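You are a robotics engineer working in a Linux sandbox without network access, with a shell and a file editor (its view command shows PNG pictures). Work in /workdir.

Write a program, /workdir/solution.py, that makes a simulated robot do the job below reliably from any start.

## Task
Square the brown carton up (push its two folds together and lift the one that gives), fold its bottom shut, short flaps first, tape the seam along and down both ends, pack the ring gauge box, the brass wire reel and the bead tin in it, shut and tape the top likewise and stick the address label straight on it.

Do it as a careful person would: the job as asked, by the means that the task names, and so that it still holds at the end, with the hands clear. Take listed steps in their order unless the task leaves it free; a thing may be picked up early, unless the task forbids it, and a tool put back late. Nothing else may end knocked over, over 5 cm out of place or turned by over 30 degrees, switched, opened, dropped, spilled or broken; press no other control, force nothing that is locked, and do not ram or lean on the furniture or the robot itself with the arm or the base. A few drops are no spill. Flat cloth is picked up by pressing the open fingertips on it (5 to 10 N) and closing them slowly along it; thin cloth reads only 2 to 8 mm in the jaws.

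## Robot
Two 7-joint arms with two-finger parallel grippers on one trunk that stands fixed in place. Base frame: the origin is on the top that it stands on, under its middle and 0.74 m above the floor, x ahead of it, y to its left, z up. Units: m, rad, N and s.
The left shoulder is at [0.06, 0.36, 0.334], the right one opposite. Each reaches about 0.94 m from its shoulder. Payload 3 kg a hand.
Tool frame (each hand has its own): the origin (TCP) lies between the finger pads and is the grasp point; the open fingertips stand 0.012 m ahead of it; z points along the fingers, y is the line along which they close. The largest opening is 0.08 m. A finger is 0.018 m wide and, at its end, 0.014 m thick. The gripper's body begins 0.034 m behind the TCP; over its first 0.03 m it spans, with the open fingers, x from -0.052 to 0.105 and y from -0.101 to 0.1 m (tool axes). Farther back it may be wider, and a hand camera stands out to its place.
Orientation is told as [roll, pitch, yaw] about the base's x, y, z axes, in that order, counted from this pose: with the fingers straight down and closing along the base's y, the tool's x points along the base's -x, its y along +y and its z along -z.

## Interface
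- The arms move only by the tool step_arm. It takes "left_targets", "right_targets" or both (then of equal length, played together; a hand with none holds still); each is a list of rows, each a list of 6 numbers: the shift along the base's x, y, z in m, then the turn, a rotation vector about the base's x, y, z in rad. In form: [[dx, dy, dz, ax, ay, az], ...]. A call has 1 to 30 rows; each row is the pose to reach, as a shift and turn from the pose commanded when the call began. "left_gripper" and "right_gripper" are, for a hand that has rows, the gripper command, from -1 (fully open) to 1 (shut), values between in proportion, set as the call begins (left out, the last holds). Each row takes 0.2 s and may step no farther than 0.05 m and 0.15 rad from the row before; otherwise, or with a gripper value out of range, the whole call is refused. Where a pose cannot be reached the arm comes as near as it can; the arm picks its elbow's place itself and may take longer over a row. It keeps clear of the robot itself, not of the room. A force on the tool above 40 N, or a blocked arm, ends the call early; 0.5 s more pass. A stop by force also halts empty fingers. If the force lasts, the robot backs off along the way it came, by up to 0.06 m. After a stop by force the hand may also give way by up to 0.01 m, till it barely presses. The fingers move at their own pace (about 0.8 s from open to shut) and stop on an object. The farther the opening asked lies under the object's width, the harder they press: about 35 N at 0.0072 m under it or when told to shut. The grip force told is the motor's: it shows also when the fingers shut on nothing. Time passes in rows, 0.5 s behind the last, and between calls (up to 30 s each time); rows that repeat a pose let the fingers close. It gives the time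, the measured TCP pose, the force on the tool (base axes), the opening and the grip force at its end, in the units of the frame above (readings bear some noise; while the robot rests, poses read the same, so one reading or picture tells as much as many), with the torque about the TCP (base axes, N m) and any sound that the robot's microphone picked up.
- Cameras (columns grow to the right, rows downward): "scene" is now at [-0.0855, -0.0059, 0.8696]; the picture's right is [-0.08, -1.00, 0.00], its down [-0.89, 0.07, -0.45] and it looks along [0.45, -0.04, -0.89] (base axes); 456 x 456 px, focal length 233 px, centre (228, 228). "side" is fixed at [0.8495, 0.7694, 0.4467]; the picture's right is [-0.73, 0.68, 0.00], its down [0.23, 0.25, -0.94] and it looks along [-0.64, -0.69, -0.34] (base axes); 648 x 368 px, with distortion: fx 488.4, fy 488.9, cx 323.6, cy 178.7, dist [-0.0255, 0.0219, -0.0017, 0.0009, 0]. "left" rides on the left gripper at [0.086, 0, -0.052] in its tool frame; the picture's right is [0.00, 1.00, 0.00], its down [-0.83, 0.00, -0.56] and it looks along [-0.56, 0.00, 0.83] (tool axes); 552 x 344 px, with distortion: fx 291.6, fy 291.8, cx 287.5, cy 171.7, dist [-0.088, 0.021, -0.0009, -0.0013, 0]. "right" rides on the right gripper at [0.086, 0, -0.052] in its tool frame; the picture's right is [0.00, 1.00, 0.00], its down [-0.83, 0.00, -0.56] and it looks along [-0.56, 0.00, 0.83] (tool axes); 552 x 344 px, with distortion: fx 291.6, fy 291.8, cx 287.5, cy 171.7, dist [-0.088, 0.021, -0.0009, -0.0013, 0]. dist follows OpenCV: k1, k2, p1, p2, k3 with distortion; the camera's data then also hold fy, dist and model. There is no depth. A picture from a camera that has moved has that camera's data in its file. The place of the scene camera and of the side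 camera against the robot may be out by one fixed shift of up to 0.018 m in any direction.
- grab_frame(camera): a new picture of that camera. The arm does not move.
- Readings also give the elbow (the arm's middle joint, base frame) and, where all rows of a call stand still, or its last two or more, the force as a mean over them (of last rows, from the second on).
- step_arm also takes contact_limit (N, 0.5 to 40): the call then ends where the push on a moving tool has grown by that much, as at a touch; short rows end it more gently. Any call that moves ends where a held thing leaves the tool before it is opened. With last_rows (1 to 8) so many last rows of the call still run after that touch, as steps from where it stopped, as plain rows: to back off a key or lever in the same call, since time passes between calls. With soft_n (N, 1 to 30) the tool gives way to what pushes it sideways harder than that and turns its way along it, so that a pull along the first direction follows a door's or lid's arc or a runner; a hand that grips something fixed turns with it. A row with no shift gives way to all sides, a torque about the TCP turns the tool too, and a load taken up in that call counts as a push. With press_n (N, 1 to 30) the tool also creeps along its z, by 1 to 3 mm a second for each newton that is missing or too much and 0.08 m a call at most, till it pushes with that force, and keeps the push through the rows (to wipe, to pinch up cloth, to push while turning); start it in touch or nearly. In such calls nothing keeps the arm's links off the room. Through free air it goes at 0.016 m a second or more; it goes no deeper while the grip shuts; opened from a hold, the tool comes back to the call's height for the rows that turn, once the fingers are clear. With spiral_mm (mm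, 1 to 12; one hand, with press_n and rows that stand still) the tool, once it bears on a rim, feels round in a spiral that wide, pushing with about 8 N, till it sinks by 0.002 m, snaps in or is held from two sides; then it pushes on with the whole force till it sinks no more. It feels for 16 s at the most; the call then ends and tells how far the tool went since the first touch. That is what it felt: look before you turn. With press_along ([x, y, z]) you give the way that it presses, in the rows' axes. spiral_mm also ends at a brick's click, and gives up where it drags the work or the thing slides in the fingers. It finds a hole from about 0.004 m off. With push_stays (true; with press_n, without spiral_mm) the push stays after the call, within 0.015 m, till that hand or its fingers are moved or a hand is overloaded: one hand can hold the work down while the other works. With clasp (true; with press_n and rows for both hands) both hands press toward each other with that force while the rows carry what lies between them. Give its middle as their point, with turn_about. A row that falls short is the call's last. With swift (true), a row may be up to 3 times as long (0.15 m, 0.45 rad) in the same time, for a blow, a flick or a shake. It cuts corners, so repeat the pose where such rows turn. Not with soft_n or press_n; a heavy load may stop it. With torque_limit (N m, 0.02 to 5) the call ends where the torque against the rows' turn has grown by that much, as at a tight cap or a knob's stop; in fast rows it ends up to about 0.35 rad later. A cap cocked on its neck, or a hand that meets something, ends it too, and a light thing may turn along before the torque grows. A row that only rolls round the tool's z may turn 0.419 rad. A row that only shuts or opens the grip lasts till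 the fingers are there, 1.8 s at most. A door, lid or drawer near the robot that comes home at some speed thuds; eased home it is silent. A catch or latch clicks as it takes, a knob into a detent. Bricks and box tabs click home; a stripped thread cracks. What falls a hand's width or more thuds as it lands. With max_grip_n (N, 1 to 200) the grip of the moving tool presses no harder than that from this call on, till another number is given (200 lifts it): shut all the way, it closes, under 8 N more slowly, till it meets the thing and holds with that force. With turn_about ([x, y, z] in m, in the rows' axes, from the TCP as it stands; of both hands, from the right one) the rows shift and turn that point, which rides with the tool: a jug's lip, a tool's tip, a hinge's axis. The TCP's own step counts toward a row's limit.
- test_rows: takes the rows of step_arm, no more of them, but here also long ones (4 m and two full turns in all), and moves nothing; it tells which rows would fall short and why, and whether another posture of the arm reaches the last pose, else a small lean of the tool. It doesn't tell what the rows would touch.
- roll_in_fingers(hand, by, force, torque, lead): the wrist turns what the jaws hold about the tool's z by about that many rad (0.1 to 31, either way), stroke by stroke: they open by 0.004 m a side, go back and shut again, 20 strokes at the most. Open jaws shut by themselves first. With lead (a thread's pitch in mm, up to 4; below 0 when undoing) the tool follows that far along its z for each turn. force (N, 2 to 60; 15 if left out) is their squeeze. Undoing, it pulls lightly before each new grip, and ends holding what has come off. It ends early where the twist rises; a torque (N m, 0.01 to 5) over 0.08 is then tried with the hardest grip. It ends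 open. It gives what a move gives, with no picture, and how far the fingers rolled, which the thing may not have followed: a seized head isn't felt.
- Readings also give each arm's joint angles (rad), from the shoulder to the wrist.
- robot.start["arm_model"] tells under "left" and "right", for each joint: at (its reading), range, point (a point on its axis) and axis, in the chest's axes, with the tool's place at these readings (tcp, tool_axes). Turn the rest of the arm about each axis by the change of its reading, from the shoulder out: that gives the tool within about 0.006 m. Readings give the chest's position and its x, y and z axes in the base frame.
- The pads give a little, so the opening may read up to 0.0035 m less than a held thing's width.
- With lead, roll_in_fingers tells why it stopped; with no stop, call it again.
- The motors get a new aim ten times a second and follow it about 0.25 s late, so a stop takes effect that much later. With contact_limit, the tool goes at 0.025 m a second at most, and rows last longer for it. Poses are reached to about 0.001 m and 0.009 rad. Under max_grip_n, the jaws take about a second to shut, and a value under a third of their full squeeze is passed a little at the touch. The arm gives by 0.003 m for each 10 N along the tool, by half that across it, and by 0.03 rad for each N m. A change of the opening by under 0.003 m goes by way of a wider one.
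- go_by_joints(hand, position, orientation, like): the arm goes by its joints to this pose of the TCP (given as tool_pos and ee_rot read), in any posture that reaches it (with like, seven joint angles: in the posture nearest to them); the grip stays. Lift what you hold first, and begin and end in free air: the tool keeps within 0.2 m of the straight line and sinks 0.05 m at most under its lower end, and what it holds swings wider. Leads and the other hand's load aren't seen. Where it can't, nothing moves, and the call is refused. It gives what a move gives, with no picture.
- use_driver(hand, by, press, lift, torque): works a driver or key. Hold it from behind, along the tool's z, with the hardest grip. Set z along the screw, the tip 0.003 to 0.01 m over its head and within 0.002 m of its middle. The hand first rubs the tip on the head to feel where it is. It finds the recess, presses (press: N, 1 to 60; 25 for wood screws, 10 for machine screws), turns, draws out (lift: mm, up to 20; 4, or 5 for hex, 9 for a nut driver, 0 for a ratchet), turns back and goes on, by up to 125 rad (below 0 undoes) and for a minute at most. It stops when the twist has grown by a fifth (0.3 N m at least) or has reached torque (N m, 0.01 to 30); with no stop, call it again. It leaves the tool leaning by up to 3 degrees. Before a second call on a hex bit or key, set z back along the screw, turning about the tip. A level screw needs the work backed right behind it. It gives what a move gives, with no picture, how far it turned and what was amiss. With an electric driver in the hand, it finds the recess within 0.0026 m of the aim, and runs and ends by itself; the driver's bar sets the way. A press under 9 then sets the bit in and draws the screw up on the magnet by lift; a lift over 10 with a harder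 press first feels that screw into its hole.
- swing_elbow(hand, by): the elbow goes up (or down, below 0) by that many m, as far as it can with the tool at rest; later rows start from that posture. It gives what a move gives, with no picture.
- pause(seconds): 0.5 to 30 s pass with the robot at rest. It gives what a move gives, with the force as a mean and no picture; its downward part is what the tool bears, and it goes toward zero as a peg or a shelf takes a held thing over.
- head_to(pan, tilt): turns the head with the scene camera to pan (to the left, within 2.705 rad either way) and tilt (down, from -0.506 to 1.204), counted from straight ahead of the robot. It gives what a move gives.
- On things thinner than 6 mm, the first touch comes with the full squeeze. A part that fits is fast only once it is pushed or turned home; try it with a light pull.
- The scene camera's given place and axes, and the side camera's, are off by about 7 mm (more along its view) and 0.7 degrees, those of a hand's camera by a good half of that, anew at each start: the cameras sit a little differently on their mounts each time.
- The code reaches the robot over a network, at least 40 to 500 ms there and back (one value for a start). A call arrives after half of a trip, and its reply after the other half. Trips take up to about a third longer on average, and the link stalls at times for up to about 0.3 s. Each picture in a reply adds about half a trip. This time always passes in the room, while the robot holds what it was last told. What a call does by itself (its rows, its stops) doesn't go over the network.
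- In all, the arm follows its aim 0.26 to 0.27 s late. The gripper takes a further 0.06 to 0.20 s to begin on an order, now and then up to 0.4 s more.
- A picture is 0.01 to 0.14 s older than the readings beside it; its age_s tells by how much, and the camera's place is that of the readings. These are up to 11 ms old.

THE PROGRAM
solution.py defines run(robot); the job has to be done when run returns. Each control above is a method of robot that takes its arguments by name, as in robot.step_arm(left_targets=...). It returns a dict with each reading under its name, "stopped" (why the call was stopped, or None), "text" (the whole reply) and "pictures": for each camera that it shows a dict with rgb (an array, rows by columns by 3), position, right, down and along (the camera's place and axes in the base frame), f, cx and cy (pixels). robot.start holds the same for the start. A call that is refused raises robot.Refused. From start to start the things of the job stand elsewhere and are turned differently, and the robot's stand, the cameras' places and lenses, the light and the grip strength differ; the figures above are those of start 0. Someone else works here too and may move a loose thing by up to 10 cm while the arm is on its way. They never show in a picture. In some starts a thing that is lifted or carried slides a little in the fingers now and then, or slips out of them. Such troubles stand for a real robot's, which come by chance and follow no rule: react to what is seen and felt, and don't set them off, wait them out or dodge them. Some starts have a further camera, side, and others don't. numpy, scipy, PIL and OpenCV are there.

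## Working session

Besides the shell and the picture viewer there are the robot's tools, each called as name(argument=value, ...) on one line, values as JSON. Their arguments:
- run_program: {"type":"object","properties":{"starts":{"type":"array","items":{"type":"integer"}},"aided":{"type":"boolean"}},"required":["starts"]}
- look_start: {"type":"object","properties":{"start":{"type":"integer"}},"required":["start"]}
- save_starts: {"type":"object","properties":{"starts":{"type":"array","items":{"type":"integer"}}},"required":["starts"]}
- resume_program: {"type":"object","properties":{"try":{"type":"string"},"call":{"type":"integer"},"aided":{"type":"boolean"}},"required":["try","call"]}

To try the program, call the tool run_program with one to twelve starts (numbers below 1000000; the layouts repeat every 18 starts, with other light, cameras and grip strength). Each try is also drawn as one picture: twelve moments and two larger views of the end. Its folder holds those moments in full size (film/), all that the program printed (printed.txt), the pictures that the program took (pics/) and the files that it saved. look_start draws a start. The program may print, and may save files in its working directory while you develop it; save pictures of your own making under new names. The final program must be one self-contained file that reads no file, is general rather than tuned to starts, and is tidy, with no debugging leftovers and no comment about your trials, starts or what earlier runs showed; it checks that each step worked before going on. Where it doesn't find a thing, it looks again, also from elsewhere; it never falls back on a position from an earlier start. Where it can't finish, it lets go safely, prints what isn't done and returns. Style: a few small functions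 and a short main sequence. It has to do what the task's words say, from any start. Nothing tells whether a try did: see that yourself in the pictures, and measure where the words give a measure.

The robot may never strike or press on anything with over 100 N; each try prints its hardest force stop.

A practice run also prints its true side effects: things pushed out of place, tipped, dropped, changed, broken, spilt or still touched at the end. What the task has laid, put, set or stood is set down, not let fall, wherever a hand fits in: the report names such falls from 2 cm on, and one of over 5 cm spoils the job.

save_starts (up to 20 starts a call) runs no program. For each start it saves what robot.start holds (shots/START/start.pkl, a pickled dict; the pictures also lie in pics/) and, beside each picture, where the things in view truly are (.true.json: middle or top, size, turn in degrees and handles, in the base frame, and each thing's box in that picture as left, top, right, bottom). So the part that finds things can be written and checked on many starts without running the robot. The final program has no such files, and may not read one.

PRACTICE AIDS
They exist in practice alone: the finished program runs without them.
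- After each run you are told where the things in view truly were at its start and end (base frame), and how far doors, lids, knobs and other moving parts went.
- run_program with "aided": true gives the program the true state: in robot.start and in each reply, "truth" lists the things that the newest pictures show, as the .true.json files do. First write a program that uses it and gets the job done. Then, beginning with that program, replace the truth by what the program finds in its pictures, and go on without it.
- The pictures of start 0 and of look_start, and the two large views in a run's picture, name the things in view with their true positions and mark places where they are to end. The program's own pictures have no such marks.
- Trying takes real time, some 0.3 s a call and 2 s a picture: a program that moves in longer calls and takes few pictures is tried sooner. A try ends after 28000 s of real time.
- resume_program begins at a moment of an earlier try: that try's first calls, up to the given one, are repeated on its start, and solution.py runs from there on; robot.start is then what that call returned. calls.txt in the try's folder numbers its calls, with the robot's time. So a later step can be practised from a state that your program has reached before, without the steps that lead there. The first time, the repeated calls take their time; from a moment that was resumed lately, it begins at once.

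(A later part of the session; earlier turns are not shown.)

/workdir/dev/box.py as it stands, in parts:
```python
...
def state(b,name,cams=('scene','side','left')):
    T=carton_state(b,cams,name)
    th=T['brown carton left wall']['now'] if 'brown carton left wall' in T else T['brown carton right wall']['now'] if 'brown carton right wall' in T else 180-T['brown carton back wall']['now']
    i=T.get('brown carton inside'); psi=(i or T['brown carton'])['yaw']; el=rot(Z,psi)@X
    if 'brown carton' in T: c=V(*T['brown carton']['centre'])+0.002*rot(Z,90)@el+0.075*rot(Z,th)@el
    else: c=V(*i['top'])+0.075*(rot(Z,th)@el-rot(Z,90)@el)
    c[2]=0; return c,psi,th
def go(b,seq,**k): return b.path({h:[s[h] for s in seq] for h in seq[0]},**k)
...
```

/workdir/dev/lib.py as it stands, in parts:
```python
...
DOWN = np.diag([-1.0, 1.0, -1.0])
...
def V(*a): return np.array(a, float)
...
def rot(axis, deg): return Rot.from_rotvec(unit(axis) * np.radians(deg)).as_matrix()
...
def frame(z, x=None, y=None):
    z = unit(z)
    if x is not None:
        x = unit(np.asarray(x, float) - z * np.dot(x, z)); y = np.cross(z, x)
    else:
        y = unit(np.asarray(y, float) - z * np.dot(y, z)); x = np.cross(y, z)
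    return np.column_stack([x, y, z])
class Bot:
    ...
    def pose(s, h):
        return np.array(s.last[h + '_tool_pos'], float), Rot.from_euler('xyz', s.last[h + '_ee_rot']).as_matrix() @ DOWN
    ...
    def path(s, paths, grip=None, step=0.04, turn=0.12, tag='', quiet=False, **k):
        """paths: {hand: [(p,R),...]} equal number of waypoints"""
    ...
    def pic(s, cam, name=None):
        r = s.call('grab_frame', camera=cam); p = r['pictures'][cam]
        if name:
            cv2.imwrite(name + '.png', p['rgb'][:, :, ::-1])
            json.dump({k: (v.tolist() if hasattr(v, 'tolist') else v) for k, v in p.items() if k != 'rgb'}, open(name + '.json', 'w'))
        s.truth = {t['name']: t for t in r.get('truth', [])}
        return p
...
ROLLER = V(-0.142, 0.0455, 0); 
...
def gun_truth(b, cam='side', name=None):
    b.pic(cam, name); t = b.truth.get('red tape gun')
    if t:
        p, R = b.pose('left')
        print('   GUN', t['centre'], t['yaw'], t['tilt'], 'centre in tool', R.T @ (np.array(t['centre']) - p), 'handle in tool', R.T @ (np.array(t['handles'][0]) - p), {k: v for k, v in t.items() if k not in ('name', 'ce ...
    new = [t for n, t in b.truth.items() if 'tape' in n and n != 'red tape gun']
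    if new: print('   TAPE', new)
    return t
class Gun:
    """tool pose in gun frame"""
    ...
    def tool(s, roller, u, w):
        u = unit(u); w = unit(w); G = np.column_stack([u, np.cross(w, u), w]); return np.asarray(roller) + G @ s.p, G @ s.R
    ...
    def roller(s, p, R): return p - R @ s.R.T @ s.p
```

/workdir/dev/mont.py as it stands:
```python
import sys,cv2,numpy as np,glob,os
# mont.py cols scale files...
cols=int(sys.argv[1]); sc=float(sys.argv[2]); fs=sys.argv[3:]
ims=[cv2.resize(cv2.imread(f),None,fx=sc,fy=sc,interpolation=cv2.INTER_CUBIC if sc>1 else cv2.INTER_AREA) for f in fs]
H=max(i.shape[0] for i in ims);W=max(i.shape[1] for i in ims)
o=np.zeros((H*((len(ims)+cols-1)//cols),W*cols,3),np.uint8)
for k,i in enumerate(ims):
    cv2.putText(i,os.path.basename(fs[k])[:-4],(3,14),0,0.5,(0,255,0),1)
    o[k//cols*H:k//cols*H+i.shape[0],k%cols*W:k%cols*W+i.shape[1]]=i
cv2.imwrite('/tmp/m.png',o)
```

```bash
cd /workdir
cat runs/009_start7/solution.py; cat runs/009_start7/printed.txt | cut -c1-260 | head -20; ls runs/003_start0/g*.png
```

```text
import sys; sys.path.insert(0,'/workdir/dev')
from lib import *
def run(robot):
    b=Bot(robot); g=Gun(0.06,15)
    b.path({'left':[(V(0.42,0.6,0.25),rot(Y,15)@DOWN)],'right':[(V(0.35,-0.1,0.25),None)]},grip={'right':0.06},quiet=True)
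    t=gun_truth(b,'scene') or gun_truth(b,'side') or gun_truth(b,'left')
    u=-rot(Z,t['yaw'])@X; G=np.column_stack([u,np.cross(Z,u),Z]); r0=np.array(t['centre'])+G@ROLLER
    p,R=g.tool(r0,u,Z)
    b.path({'left':[(p+V(0.03,0,0.1),R),(p,R)]})
    b.path({'left':[(p,R)]*4},grip={'left':0}); print(b.last['left_grasp_force'])
    b.by('left',V(0,0,0.04),step=0.02); b.call('pause',seconds=1); b.show('left','held'); gun_truth(b)
    b.path({'left':[(p+V(0.05,0,0.15),None),(V(0.5,0.45,0.3),None)]}); gun_truth(b)
    b.go('left',*g.at(V(0.32,0.33,0.12),15)); b.call('pause',seconds=1); b.show('left','up'); gun_truth(b,name='up')
    p,R=view(V(0.32,0.33,0.13),V(0.2,1,0),0.2,V(0,0,1)); b.go('right',p,R); b.pic('right','blade0')
    b.go('left',*g.at(V(0.32,0.33,0.12),55)); b.pic('right','blade1'); gun_truth(b)
    b.go('left',*g.at(V(0.31,0.33,0.06),15))
    b.path({'right':[(V(0.3,0.05,0.15),DOWN),(V(0.22,0.075,0.06),DOWN),(V(0.22,0.075,0.025),DOWN)]})
    b.by('right',V(0,0,-0.01),step=0.001,contact_limit=4)
    b.path({'right':[(None,None)]*5},press_n=12,push_stays=True)
    b.go('left',*g.at(V(0.31,0.33,0.035),15))
    b.by('left',V(0,0,-0.02),step=0.001,contact_limit=4); print('roller',g.roller(*b.pose('left')))
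    b.by('left',V(0,0,-0.001)); gun_truth(b,name='t0')
    for i in range(4):
        b.by('left',V(0,-0.03,0),step=0.005)
    gun_truth(b,name='t1')
    b.by('left',V(0,0,0.02),step=0.005); gun_truth(b,name='t2')
   GUN [0.214, 0.54, 0.029] -170.0 0 centre in tool [ 0.1425 -0.0598  0.2671] handle in tool [ 0.0565 -0.027   0.2441] {}
[3]  L p=[0.2692 0.5674 0.0291] r=[0.0 0.26 0.18] F=[0.9 -1.1 -0.4] T=[0.01 0.0 0.01] o=0.0802 q=[-0.3 0.2 -0.4 2.9 -0.2 0.3 -0.4]  
[4]  L p=[0.2691 0.5673 0.029] r=[0.0 0.26 0.18] F=[-0.9 -0.7 1.7] T=[-0.07 -0.22 0.02] o=0.022 q=[-0.3 0.2 -0.4 2.9 -0.2 0.3 -0.4]  
38.0
[5]  L p=[0.2696 0.5672 0.0691] r=[0.0 0.25 0.18] F=[-0.6 -0.3 -4.4] T=[0.17 -0.32 0.02] o=0.022 q=[-0.3 0.0 -0.5 2.9 -0.3 0.4 -0.3]  
[6] held L p=[0.2698 0.5672 0.0689] r=[0.0 0.26 0.18] F=[-0.9 -0.3 -3.8] T=[0.16 -0.33 0.01] o=0.022 q=[-0.3 0.0 -0.5 2.9 -0.3 0.5 -0.3]  
   GUN [0.214, 0.54, 0.069] -170.0 0 centre in tool [ 0.0577 -0.017   0.0153] handle in tool [-0.0325 -0.0001 -0.0088] {}
[8]  L p=[0.4997 0.4496 0.3001] r=[0.0 0.26 0.18] F=[0.0 -1.0 -4.2] T=[0.15 -0.35 0.01] o=0.022 q=[-0.0 -0.1 -0.2 2.2 -0.0 1.3 -0.0]  
   GUN [0.444, 0.422, 0.301] -170.0 1 centre in tool [ 0.0579 -0.0175  0.0145] handle in tool [-0.0335  0.0004 -0.0099] {}
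[11]  L p=[0.3206 0.3046 0.3229] r=[-0.81 -1.2 -2.37] F=[-0.4 -0.2 -2.6] T=[-0.16 -0.03 0.02] o=0.022 q=[0.2 0.0 -0.0 2.2 0.1 2.2 -2.8]  
[12] up L p=[0.3208 0.3047 0.3229] r=[-0.81 -1.2 -2.37] F=[0.2 0.0 -4.1] T=[-0.19 0.0 -0.01] o=0.022 q=[0.2 0.1 -0.0 2.2 0.1 2.2 -2.8]  
   GUN [0.32, 0.337, 0.27] 92.0 91 centre in tool [ 0.0573 -0.0174  0.0161] handle in tool [-0.033  -0.0002 -0.009 ] {}
[14]  R p=[0.2988 0.2237 0.1705] r=[-0.0 -0.97 1.38] F=[-0.2 -0.3 -0.4] T=[-0.02 -0.01 -0.04] o=0.0601 q=[-0.8 -0.8 2.0 2.2 2.5 0.7 -2.0]  
[16]  L p=[0.3204 0.2153 0.2819] r=[-1.25 -0.78 -1.96] F=[-0.1 -0.8 -4.2] T=[-0.28 0.02 -0.07] o=0.022 q=[0.3 0.2 0.0 2.2 0.2 2.1 -2.2] stopped in row 6 (right hand): passed its limit at 58 N (hand on the other arm) 
   GUN [0.32, 0.269, 0.25] 90.0 89 centre in tool [ 0.0577 -0.018   0.0157] handle in tool [-0.0329 -0.0012 -0.0098] {}
[19]  L p=[0.3103 0.3065 0.2622] r=[-0.83 -1.2 -2.35] F=[0.3 0.9 -3.7] T=[-0.14 0.0 -0.02] o=0.022 q=[0.2 0.1 -0.0 2.3 0.1 2.0 -2.8]  
[20]  R p=[0.2254 0.0648 0.0229] r=[-0.01 -0.06 -0.06] F=[0.4 -1.8 5.9] T=[0.2 0.05 0.0] o=0.0598 q=[-0.9 -0.7 2.3 2.4 1.1 0.5 0.5] stopped in row 19 (right hand): passed its limit at 40 N 
[21]  R p=[0.2251 0.0648 0.0227] r=[-0.0 -0.05 -0.06] F=[0.5 -1.0 2.6] T=[0.08 0.04 0.0] o=0.06 q=[-0.9 -0.7 2.3 2.4 1.1 0.5 0.5] stopped in row 4 (right hand): changed by as much as was asked 
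[22]  R p=[0.225 0.0651 0.0222] r=[-0.0 -0.06 -0.06] F=[-0.4 -3.6 11.6] T=[0.34 0.07 0.06] o=0.0595 q=[-0.9 -0.7 2.3 2.4 1.1 0.5 0.5]  
[23]  L p=[0.3102 0.3065 0.238] r=[-0.82 -1.2 -2.36] F=[0.1 0.1 -4.2] T=[-0.14 -0.01 0.01] o=0.022 q=[0.2 0.2 -0.0 2.3 0.1 2.0 -2.8]  
runs/003_start0/g0.png
runs/003_start0/g1.png
runs/003_start0/g2.png
runs/003_start0/g3.png
runs/003_start0/g4.png
```

```bash
cd /workdir; python dev/mont.py 2 1.1 runs/003_start0/g{0,1,2,3}.png
```

```text
(no output)
```

View /tmp/m.png

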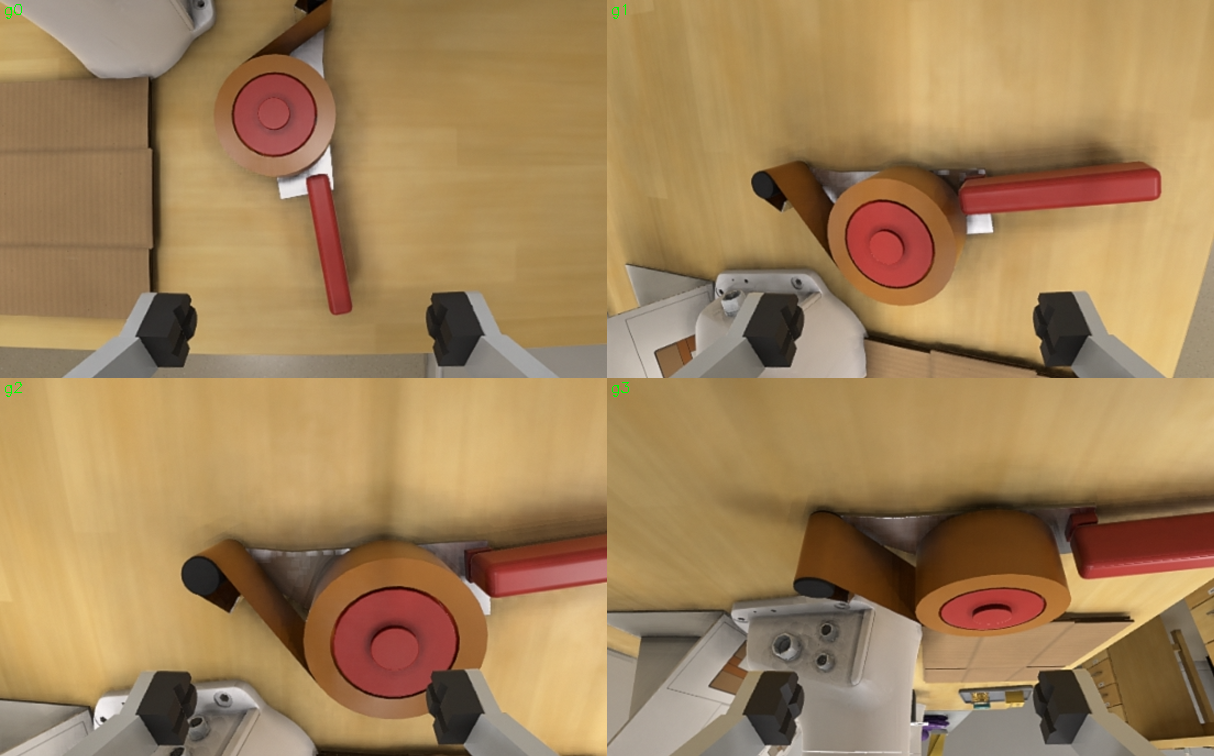

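```bash
cd /workdir; cat > solution.py <<'E'
import sys; sys.path.insert(0,'/workdir/dev')
from box import *
def run(robot):
    b=Bot(robot); rim=0.177; g=Gun(0.06,15)
    c,psi,th=state(b,None); G=rot(Z,psi-90+(th-90)/2); print(c,psi)
    Rr=G@frame(-Z,x=-Y); pr=c+G@V(0,-0.04,rim+0.016)
    b.path({'left':[(V(0.48,0.3,0.3),frame(-Z,x=Y)),(V(0.42,0.6,0.25),rot(Y,15)@DOWN)],'right':[(pr+0.1*Z,Rr)]*2},grip={'right':0.045,'left':0.08},quiet=True)
    t=gun_truth(b,'scene') or gun_truth(b,'side') or gun_truth(b,'left')
    u=-rot(Z,t['yaw'])@X; Gg=np.column_stack([u,np.cross(Z,u),Z]); r0=np.array(t['centre'])+Gg@ROLLER
    p,R=g.tool(r0,u,Z)
    b.path({'left':[(p+V(0.03,0,0.1),R),(p,R)]},quiet=True)
    b.path({'left':[(p,R)]*4},grip={'left':0},quiet=True)
    b.path({'left':[(p+V(0.0,0,0.04),None),(p+V(0.05,0,0.15),None),(V(0.5,0.45,0.3),None)]},quiet=True)
    b.go('right',pr+0.06*Z,quiet=True); b.go('right',pr+0.002*Z,step=0.008)
    b.path({'right':[(None,None)]*6},press_n=18,push_stays=True); state(b,None)
    at=lambda y,z,lean: g.at(c+G@V(0,y,z),lean,G@X)
    b.go('left',*at(0.2,0.13,0)); b.go('left',*at(0.135,0.12,-20)); gun_truth(b,name='a')
    b.go('left',*at(0.11,0.12,-20),step=0.002,contact_limit=4); print('roller',G.T@(g.roller(*b.pose('left'))-c))
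    gun_truth(b,name='b'); b.pic('left','b_left')
E
```

```text
(no output)
```

resume_program(try="018_start7", call=175, aided=true)

```text
start 7: the program crashed; ended at 321 s after 8 calls; force stops 0; side effects: none; picture: runs/019_start7/film.png
truly, at the start (base frame, m): brown carton middle [0.254, 0.135, 0.002], turned 90.0 degrees; ring gauge box middle [0.279, -0.278, 0.019], turned -148.0 degrees; brown carton inside top [0.299, 0.135, 0.079], turned 90.0 degrees; brass wire reel middle [0.27, -0.184, 0.017], turned -148.0 degrees; bead tin middle [0.197, -0.229, 0.018], turned -148.0 degrees; address label middle [0.08, -0.13, 0.075], turned 90.0 degrees; brown carton front bottom flap middle [0.343, 0.135, 0.002], turned to 0.0 degrees (shut 90.0, open 0.0); brown carton left bottom flap middle [0.339, 0.105, 0.008], turned to 0.0 degrees (shut 90.0, open 0.0); brown carton back bottom flap middle [0.343, 0.285, 0.011], turned to 0.0 degrees (shut 90.0, open 0.0); brown carton left wall middle [0.254, 0.105, 0.008], turned to 2.0 degrees (shut 90.0, open 0.0)
truly, at the end (base frame, m): brown carton middle [0.385, 0.008, 0.127], turned 86.0 degrees; ring gauge box middle [0.285, -0.296, 0.019], turned -154.0 degrees; brown carton inside top [0.308, 0.013, 0.171], turned 86.0 degrees; brass wire reel middle [0.285, -0.201, 0.017], turned -154.0 degrees; bead tin middle [0.209, -0.239, 0.018], turned -154.0 degrees; address label middle [0.08, -0.13, 0.075], turned 90.0 degrees; brown carton front bottom flap middle [0.36, 0.01, 0.206], turned to 40.9 degrees (shut 90.0, open 0.0); brown carton back bottom flap middle [0.258, 0.016, 0.205], turned to 44.1 degrees (shut 90.0, open 0.0); brown carton left bottom flap middle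 [0.304, -0.056, 0.176], turned to 86.3 degrees (shut 90.0, open 0.0); brown carton right bottom flap middle [0.312, 0.082, 0.176], turned to 86.5 degrees (shut 90.0, open 0.0); brown carton left wall middle [0.301, -0.094, 0.127], turned to 89.8 degrees (shut 90.0, open 0.0); brown carton back wall middle [0.231, 0.018, 0.127], turned to 90.2 degrees (shut 90.0, open 0.0); brown carton right wall middle [0.314, 0.12, 0.127], turned to 89.8 degrees (shut 90.0, open 0.0); brown carton left top flap middle [0.301, -0.094, 0.042], turned to -0.9 degrees (shut 90.0, open 0.0); brown carton back top flap middle [0.232, 0.018, 0.038], turned to 1.5 degrees (shut 90.0, open 0.0); brown carton front top flap middle [0.384, 0.008, 0.038], turned to 0.4 degrees (shut 90.0, open 0.0)
truly, parts that move: brown carton front bottom flap turns from 90 (shut) to 0 (open) degrees: 0 at the start, -1.3 to 87.3 on the way, 40.9 at the end; brown carton left bottom flap turns from 90 (shut) to 0 (open) degrees: 0 at the start, 0 to 91.8 on the way, 86.3 at the end; brown carton back bottom flap turns from 90 (shut) to 0 (open) degrees: 0 at the start, -4.3 to 86.3 on the way, 44.1 at the end; brown carton left wall turns from 90 (shut) to 0 (open) degrees: 2 at the start, 2 to 89.9 on the way, 89.8 at the end; brown carton right bottom flap turns from 90 (shut) to 0 (open) degrees: 69.9 at the start, 69.9 to 92 on the way, 86.5 at the end; brown carton right wall turns from 90 (shut) to 0 (open) degrees: 87.5 at the start, 87.5 to 89.9 on the way, 89.8 at the end; brown carton back wall turns from 90 (shut) to 0 (open) degrees: 92.5 at the start, 90.1 to 92.5 on the way, 90.2 at the end; brown carton left top flap turns from 90 (shut) to 0 (open) degrees: -1 at the start, -1 to -0.9 on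 the way, -0.9 at the end
   CARTON None backb=44 backt=2 back=90 frontb=41 frontt=0 leftb=86 leftt=-1 left=90 rightb=86 right=90 ([0.385, 0.008, 0.127], 86.0, 90) ([0.308, 0.013, 0.171], 86.0)
[0.3082 0.0136 0.    ] 86.0
Traceback (most recent call last):
  File "solution.py", line 9, in run
    u=-rot(Z,t['yaw'])@X; Gg=np.column_stack([u,np.cross(Z,u),Z]); r0=np.array(t['centre'])+Gg@ROLLER
             ~^^^^^^^
TypeError: 'NoneType' object is not subscriptable
```

```bash
cd /workdir; d=$(ls -d runs/* | tail -1); cut -c1-200 $d/printed.txt | head -5; tail -1 $d/calls.txt; python dev/mont.py 2 1 $d/b.png $d/b_left.png
```

```text
   CARTON None backb=44 backt=2 back=90 frontb=41 frontt=0 leftb=86 leftt=-1 left=90 rightb=86 right=90 ([0.385, 0.008, 0.127], 86.0, 90) ([0.308, 0.013, 0.171], 86.0)
[0.3082 0.0136 0.    ] 86.0
Traceback (most recent call last):
183 320.8 s grab_frame[ WARN:0@0.009] global loadsave.cpp:275 findDecoder imread_('runs/019_start7/b.png'): can't open/read file: check file path/integrity
Traceback (most recent call last):
  File "/workdir/dev/mont.py", line 4, in <module>
    ims=[cv2.resize(cv2.imread(f),None,fx=sc,fy=sc,interpolation=cv2.INTER_CUBIC if sc>1 else cv2.INTER_AREA) for f in fs]
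         ~~~~~~~~~~^^^^^^^^^^^^^^^^^^^^^^^^^^^^^^^^^^^^^^^^^^^^^^^^^^^^^^^^^^^^^^^^^^^^^^^^^^^^^^^^^^^^^^^^^^
cv2.error: OpenCV(4.12.0) /io/opencv/modules/imgproc/src/resize.cpp:4208: error: (-215:Assertion failed) !ssize.empty() in function 'resize'
```

View /tmp/m.png

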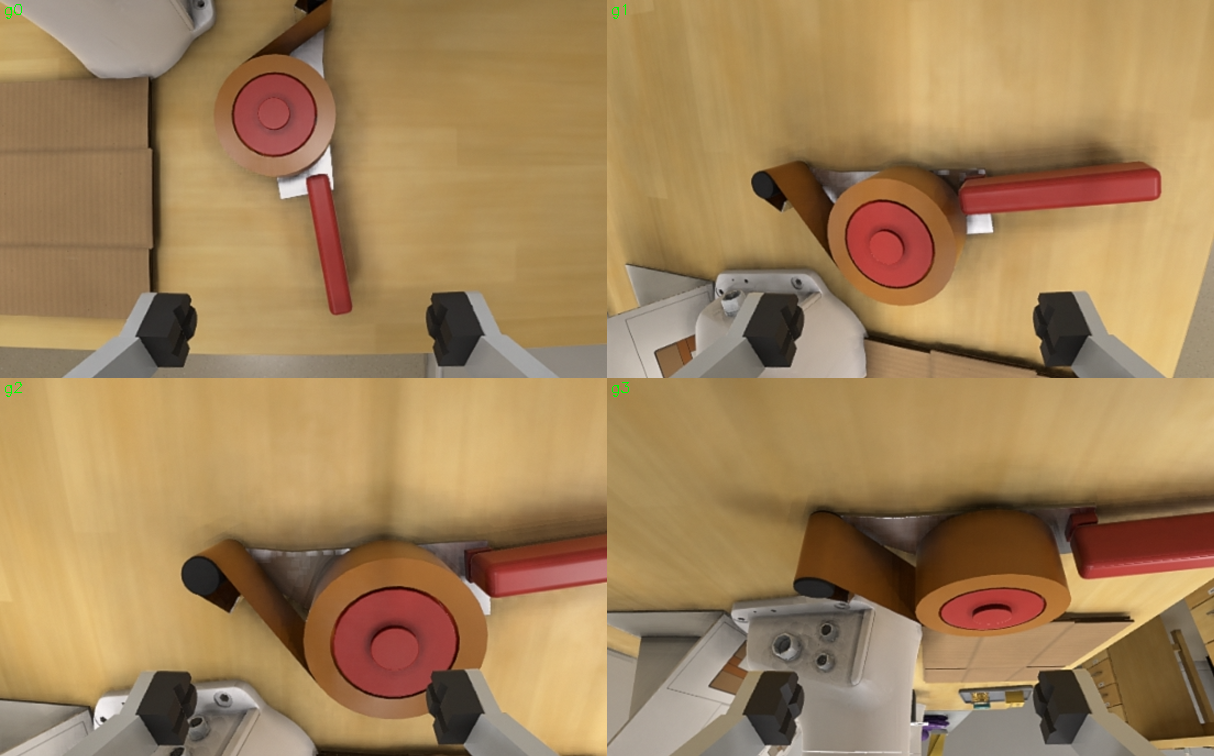

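```bash
cd /workdir; sed -i "s/t=gun_truth(b,'scene') or gun_truth(b,'side') or gun_truth(b,'left')/t={'centre':[0.214,0.54,0.029],'yaw':-170}/" solution.py; python - <<'E'
s=open('/workdir/dev/mont.py').read()
s=s.replace("ims=[","if os.path.exists('/tmp/m.png'): os.remove('/tmp/m.png')\nfs=[f for f in fs if os.path.exists(f)]\nims=[",1); open('/workdir/dev/mont.py','w').write(s)
E
```

```text
(no output)
```

resume_program(try="018_start7", call=175, aided=true)

```text
start 7: the program crashed; ended at 344 s after 16 calls; force stops 0; side effects: kit carton back bottom is still touched; kit carton front bottom is still touched; kit gun is still touched; picture: runs/020_start7/film.png
truly, at the start (base frame, m): brown carton middle [0.254, 0.135, 0.002], turned 90.0 degrees; ring gauge box middle [0.279, -0.278, 0.019], turned -148.0 degrees; brown carton inside top [0.299, 0.135, 0.079], turned 90.0 degrees; brass wire reel middle [0.27, -0.184, 0.017], turned -148.0 degrees; bead tin middle [0.197, -0.229, 0.018], turned -148.0 degrees; address label middle [0.08, -0.13, 0.075], turned 90.0 degrees; brown carton front bottom flap middle [0.343, 0.135, 0.002], turned to 0.0 degrees (shut 90.0, open 0.0); brown carton left bottom flap middle [0.339, 0.105, 0.008], turned to 0.0 degrees (shut 90.0, open 0.0); brown carton back bottom flap middle [0.343, 0.285, 0.011], turned to 0.0 degrees (shut 90.0, open 0.0); brown carton left wall middle [0.254, 0.105, 0.008], turned to 2.0 degrees (shut 90.0, open 0.0)
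truly, at the end (base frame, m): brown carton middle [0.407, 0.008, 0.126], turned 87.0 degrees; ring gauge box middle [0.285, -0.296, 0.019], turned -154.0 degrees; brown carton inside top [0.331, 0.012, 0.171], turned 87.0 degrees; brass wire reel middle [0.285, -0.201, 0.017], turned -154.0 degrees; bead tin middle [0.209, -0.239, 0.018], turned -154.0 degrees; address label middle [0.08, -0.13, 0.075], turned 90.0 degrees; brown carton left bottom flap middle [0.327, -0.057, 0.173], turned to 90.0 degrees (shut 90.0, open 0.0); brown carton back bottom flap middle [0.292, 0.014, 0.177], turned to 90.3 degrees (shut 90.0, open 0.0); brown carton front bottom flap middle [0.369, 0.01, 0.177], turned to 90.3 degrees (shut 90.0, open 0.0); red tape gun middle [0.341, 0.268, 0.266], turned -119.0 degrees; brown carton back wall middle [0.254, 0.016, 0.126], turned to 90.3 degrees (shut 90.0, open 0.0); brown carton left wall middle [0.325, -0.095, 0.126], turned to 89.7 degrees (shut 90.0, open 0.0); brown carton right bottom flap middle [0.334, 0.081, 0.173], turned to 90.0 degrees (shut 90.0, open 0.0); brown carton right wall middle [0.336, 0.119, 0.126], turned to 89.7 degrees (shut 90.0, open 0.0); brown carton left top flap middle [0.325, -0.095, 0.041], turned to -0.9 degrees (shut 90.0, open 0.0); brown carton back top flap middle [0.254, 0.016, 0.038], turned to 0.9 degrees (shut 90.0, open 0.0)
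truly, parts that move: brown carton front bottom flap turns from 90 (shut) to 0 (open) degrees: 0 at the start, 0 to 90.3 on the way, 90.3 at the end; brown carton left bottom flap turns from 90 (shut) to 0 (open) degrees: 0 at the start, 0 to 90 on the way, 90 at the end; brown carton back bottom flap turns from 90 (shut) to 0 (open) degrees: 0 at the start, 0 to 90.3 on the way, 90.3 at the end; brown carton left wall turns from 90 (shut) to 0 (open) degrees: 2 at the start, 2 to 89.8 on the way, 89.7 at the end; brown carton right bottom flap turns from 90 (shut) to 0 (open) degrees: 86.5 at the start, 86.5 to 90 on the way, 90 at the end; brown carton back wall turns from 90 (shut) to 0 (open) degrees: 90.2 at the start, 90.2 to 90.3 on the way, 90.3 at the end; brown carton right wall turns from 90 (shut) to 0 (open) degrees: 89.8 at the start, 89.7 to 89.8 on the way, 89.7 at the end; brown carton front top flap turns from 90 (shut) to 0 (open) degrees: 0.4 at the start, 0.4 to 0.4 on the way, 0.4 at the end
   CARTON None backb=44 backt=2 back=90 frontb=41 frontt=0 leftb=86 leftt=-1 left=90 rightb=86 right=90 ([0.385, 0.008, 0.127], 86.0, 90) None
[0.3082 0.0136 0.    ] 86.0
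[10]  R p=[0.3049 -0.0261 0.1992] r=[0.0 -0.0 1.49] F=[-1.8 -1.2 11.4] T=[-0.02 0.13 -0.01] o=0.0444 q=[-0.0 -0.3 1.0 2.6 0.4 0.7 -0.9]  
[11]  R p=[0.3049 -0.0261 0.1969] r=[0.01 -0.0 1.5] F=[-0.8 -3.4 16.8] T=[-0.02 0.39 0.02] o=0.0445 q=[-0.1 -0.3 1.0 2.6 0.4 0.7 -0.9]  
   CARTON None backb=78 backt=0 back=90 frontb=86 leftb=89 leftt=-1 left=90 rightb=89 right=90 ([0.408, 0.008, 0.126], 87.0, 90) ([0.332, 0.012, 0.171], 87.0)
Traceback (most recent call last):
  File "solution.py", line 17, in run
    b.go('left',*at(0.2,0.13,0)); b.go('left',*at(0.135,0.12,-20)); gun_truth(b,name='a')
    ~~~~^^^^^^^^^^^^^^^^^^^^^^^^
  File "/workdir/dev/lib.py", line 71, in go
    return s.path({h: [(p, R)]}, None if grip is None else {h: grip}, **k)
           ~~~~~~^^^^^^^^^^^^^^^^^^^^^^^^^^^^^^^^^^^^^^^^^^^^^^^^^^^^^^^^^
  File "/workdir/dev/lib.py", line 60, in path
    r = s.call('step_arm', **a)
  File "/workdir/dev/lib.py", line 27, in call
    r = getattr(s.r, name)(**k); s.n += 1
Refused: row 1 steps farther than a row can; nothing moved
```

```bash
cd /workdir; d=$(ls -d runs/* | tail -1); tail -1 $d/calls.txt; python dev/mont.py 2 1 $d/b.png $d/b_left.png
```

```text
190 343.1 s step_armTraceback (most recent call last):
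  File "/workdir/dev/mont.py", line 7, in <module>
    H=max(i.shape[0] for i in ims);W=max(i.shape[1] for i in ims)
ValueError: max() iterable argument is empty
```

View /tmp/m.png

```text
The path /tmp/m.png does not exist. Please provide a valid path.
```

```bash
cd /workdir; ls; ls runs | tail -5; cat solution.py
```

```text
dev
pics
runs
shots
solution.py
start0
016_start7
017_start7
018_start7
019_start7
020_start7
import sys; sys.path.insert(0,'/workdir/dev')
from box import *
def run(robot):
    b=Bot(robot); rim=0.177; g=Gun(0.06,15)
    c,psi,th=state(b,None); G=rot(Z,psi-90+(th-90)/2); print(c,psi)
    Rr=G@frame(-Z,x=-Y); pr=c+G@V(0,-0.04,rim+0.016)
    b.path({'left':[(V(0.48,0.3,0.3),frame(-Z,x=Y)),(V(0.42,0.6,0.25),rot(Y,15)@DOWN)],'right':[(pr+0.1*Z,Rr)]*2},grip={'right':0.045,'left':0.08},quiet=True)
    t={'centre':[0.214,0.54,0.029],'yaw':-170}
    u=-rot(Z,t['yaw'])@X; Gg=np.column_stack([u,np.cross(Z,u),Z]); r0=np.array(t['centre'])+Gg@ROLLER
    p,R=g.tool(r0,u,Z)
    b.path({'left':[(p+V(0.03,0,0.1),R),(p,R)]},quiet=True)
    b.path({'left':[(p,R)]*4},grip={'left':0},quiet=True)
    b.path({'left':[(p+V(0.0,0,0.04),None),(p+V(0.05,0,0.15),None),(V(0.5,0.45,0.3),None)]},quiet=True)
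    b.go('right',pr+0.06*Z,quiet=True); b.go('right',pr+0.002*Z,step=0.008)
    b.path({'right':[(None,None)]*6},press_n=18,push_stays=True); state(b,None)
    at=lambda y,z,lean: g.at(c+G@V(0,y,z),lean,G@X)
    b.go('left',*at(0.2,0.13,0)); b.go('left',*at(0.135,0.12,-20)); gun_truth(b,name='a')
    b.go('left',*at(0.11,0.12,-20),step=0.002,contact_limit=4); print('roller',G.T@(g.roller(*b.pose('left'))-c))
    gun_truth(b,name='b'); b.pic('left','b_left')
```

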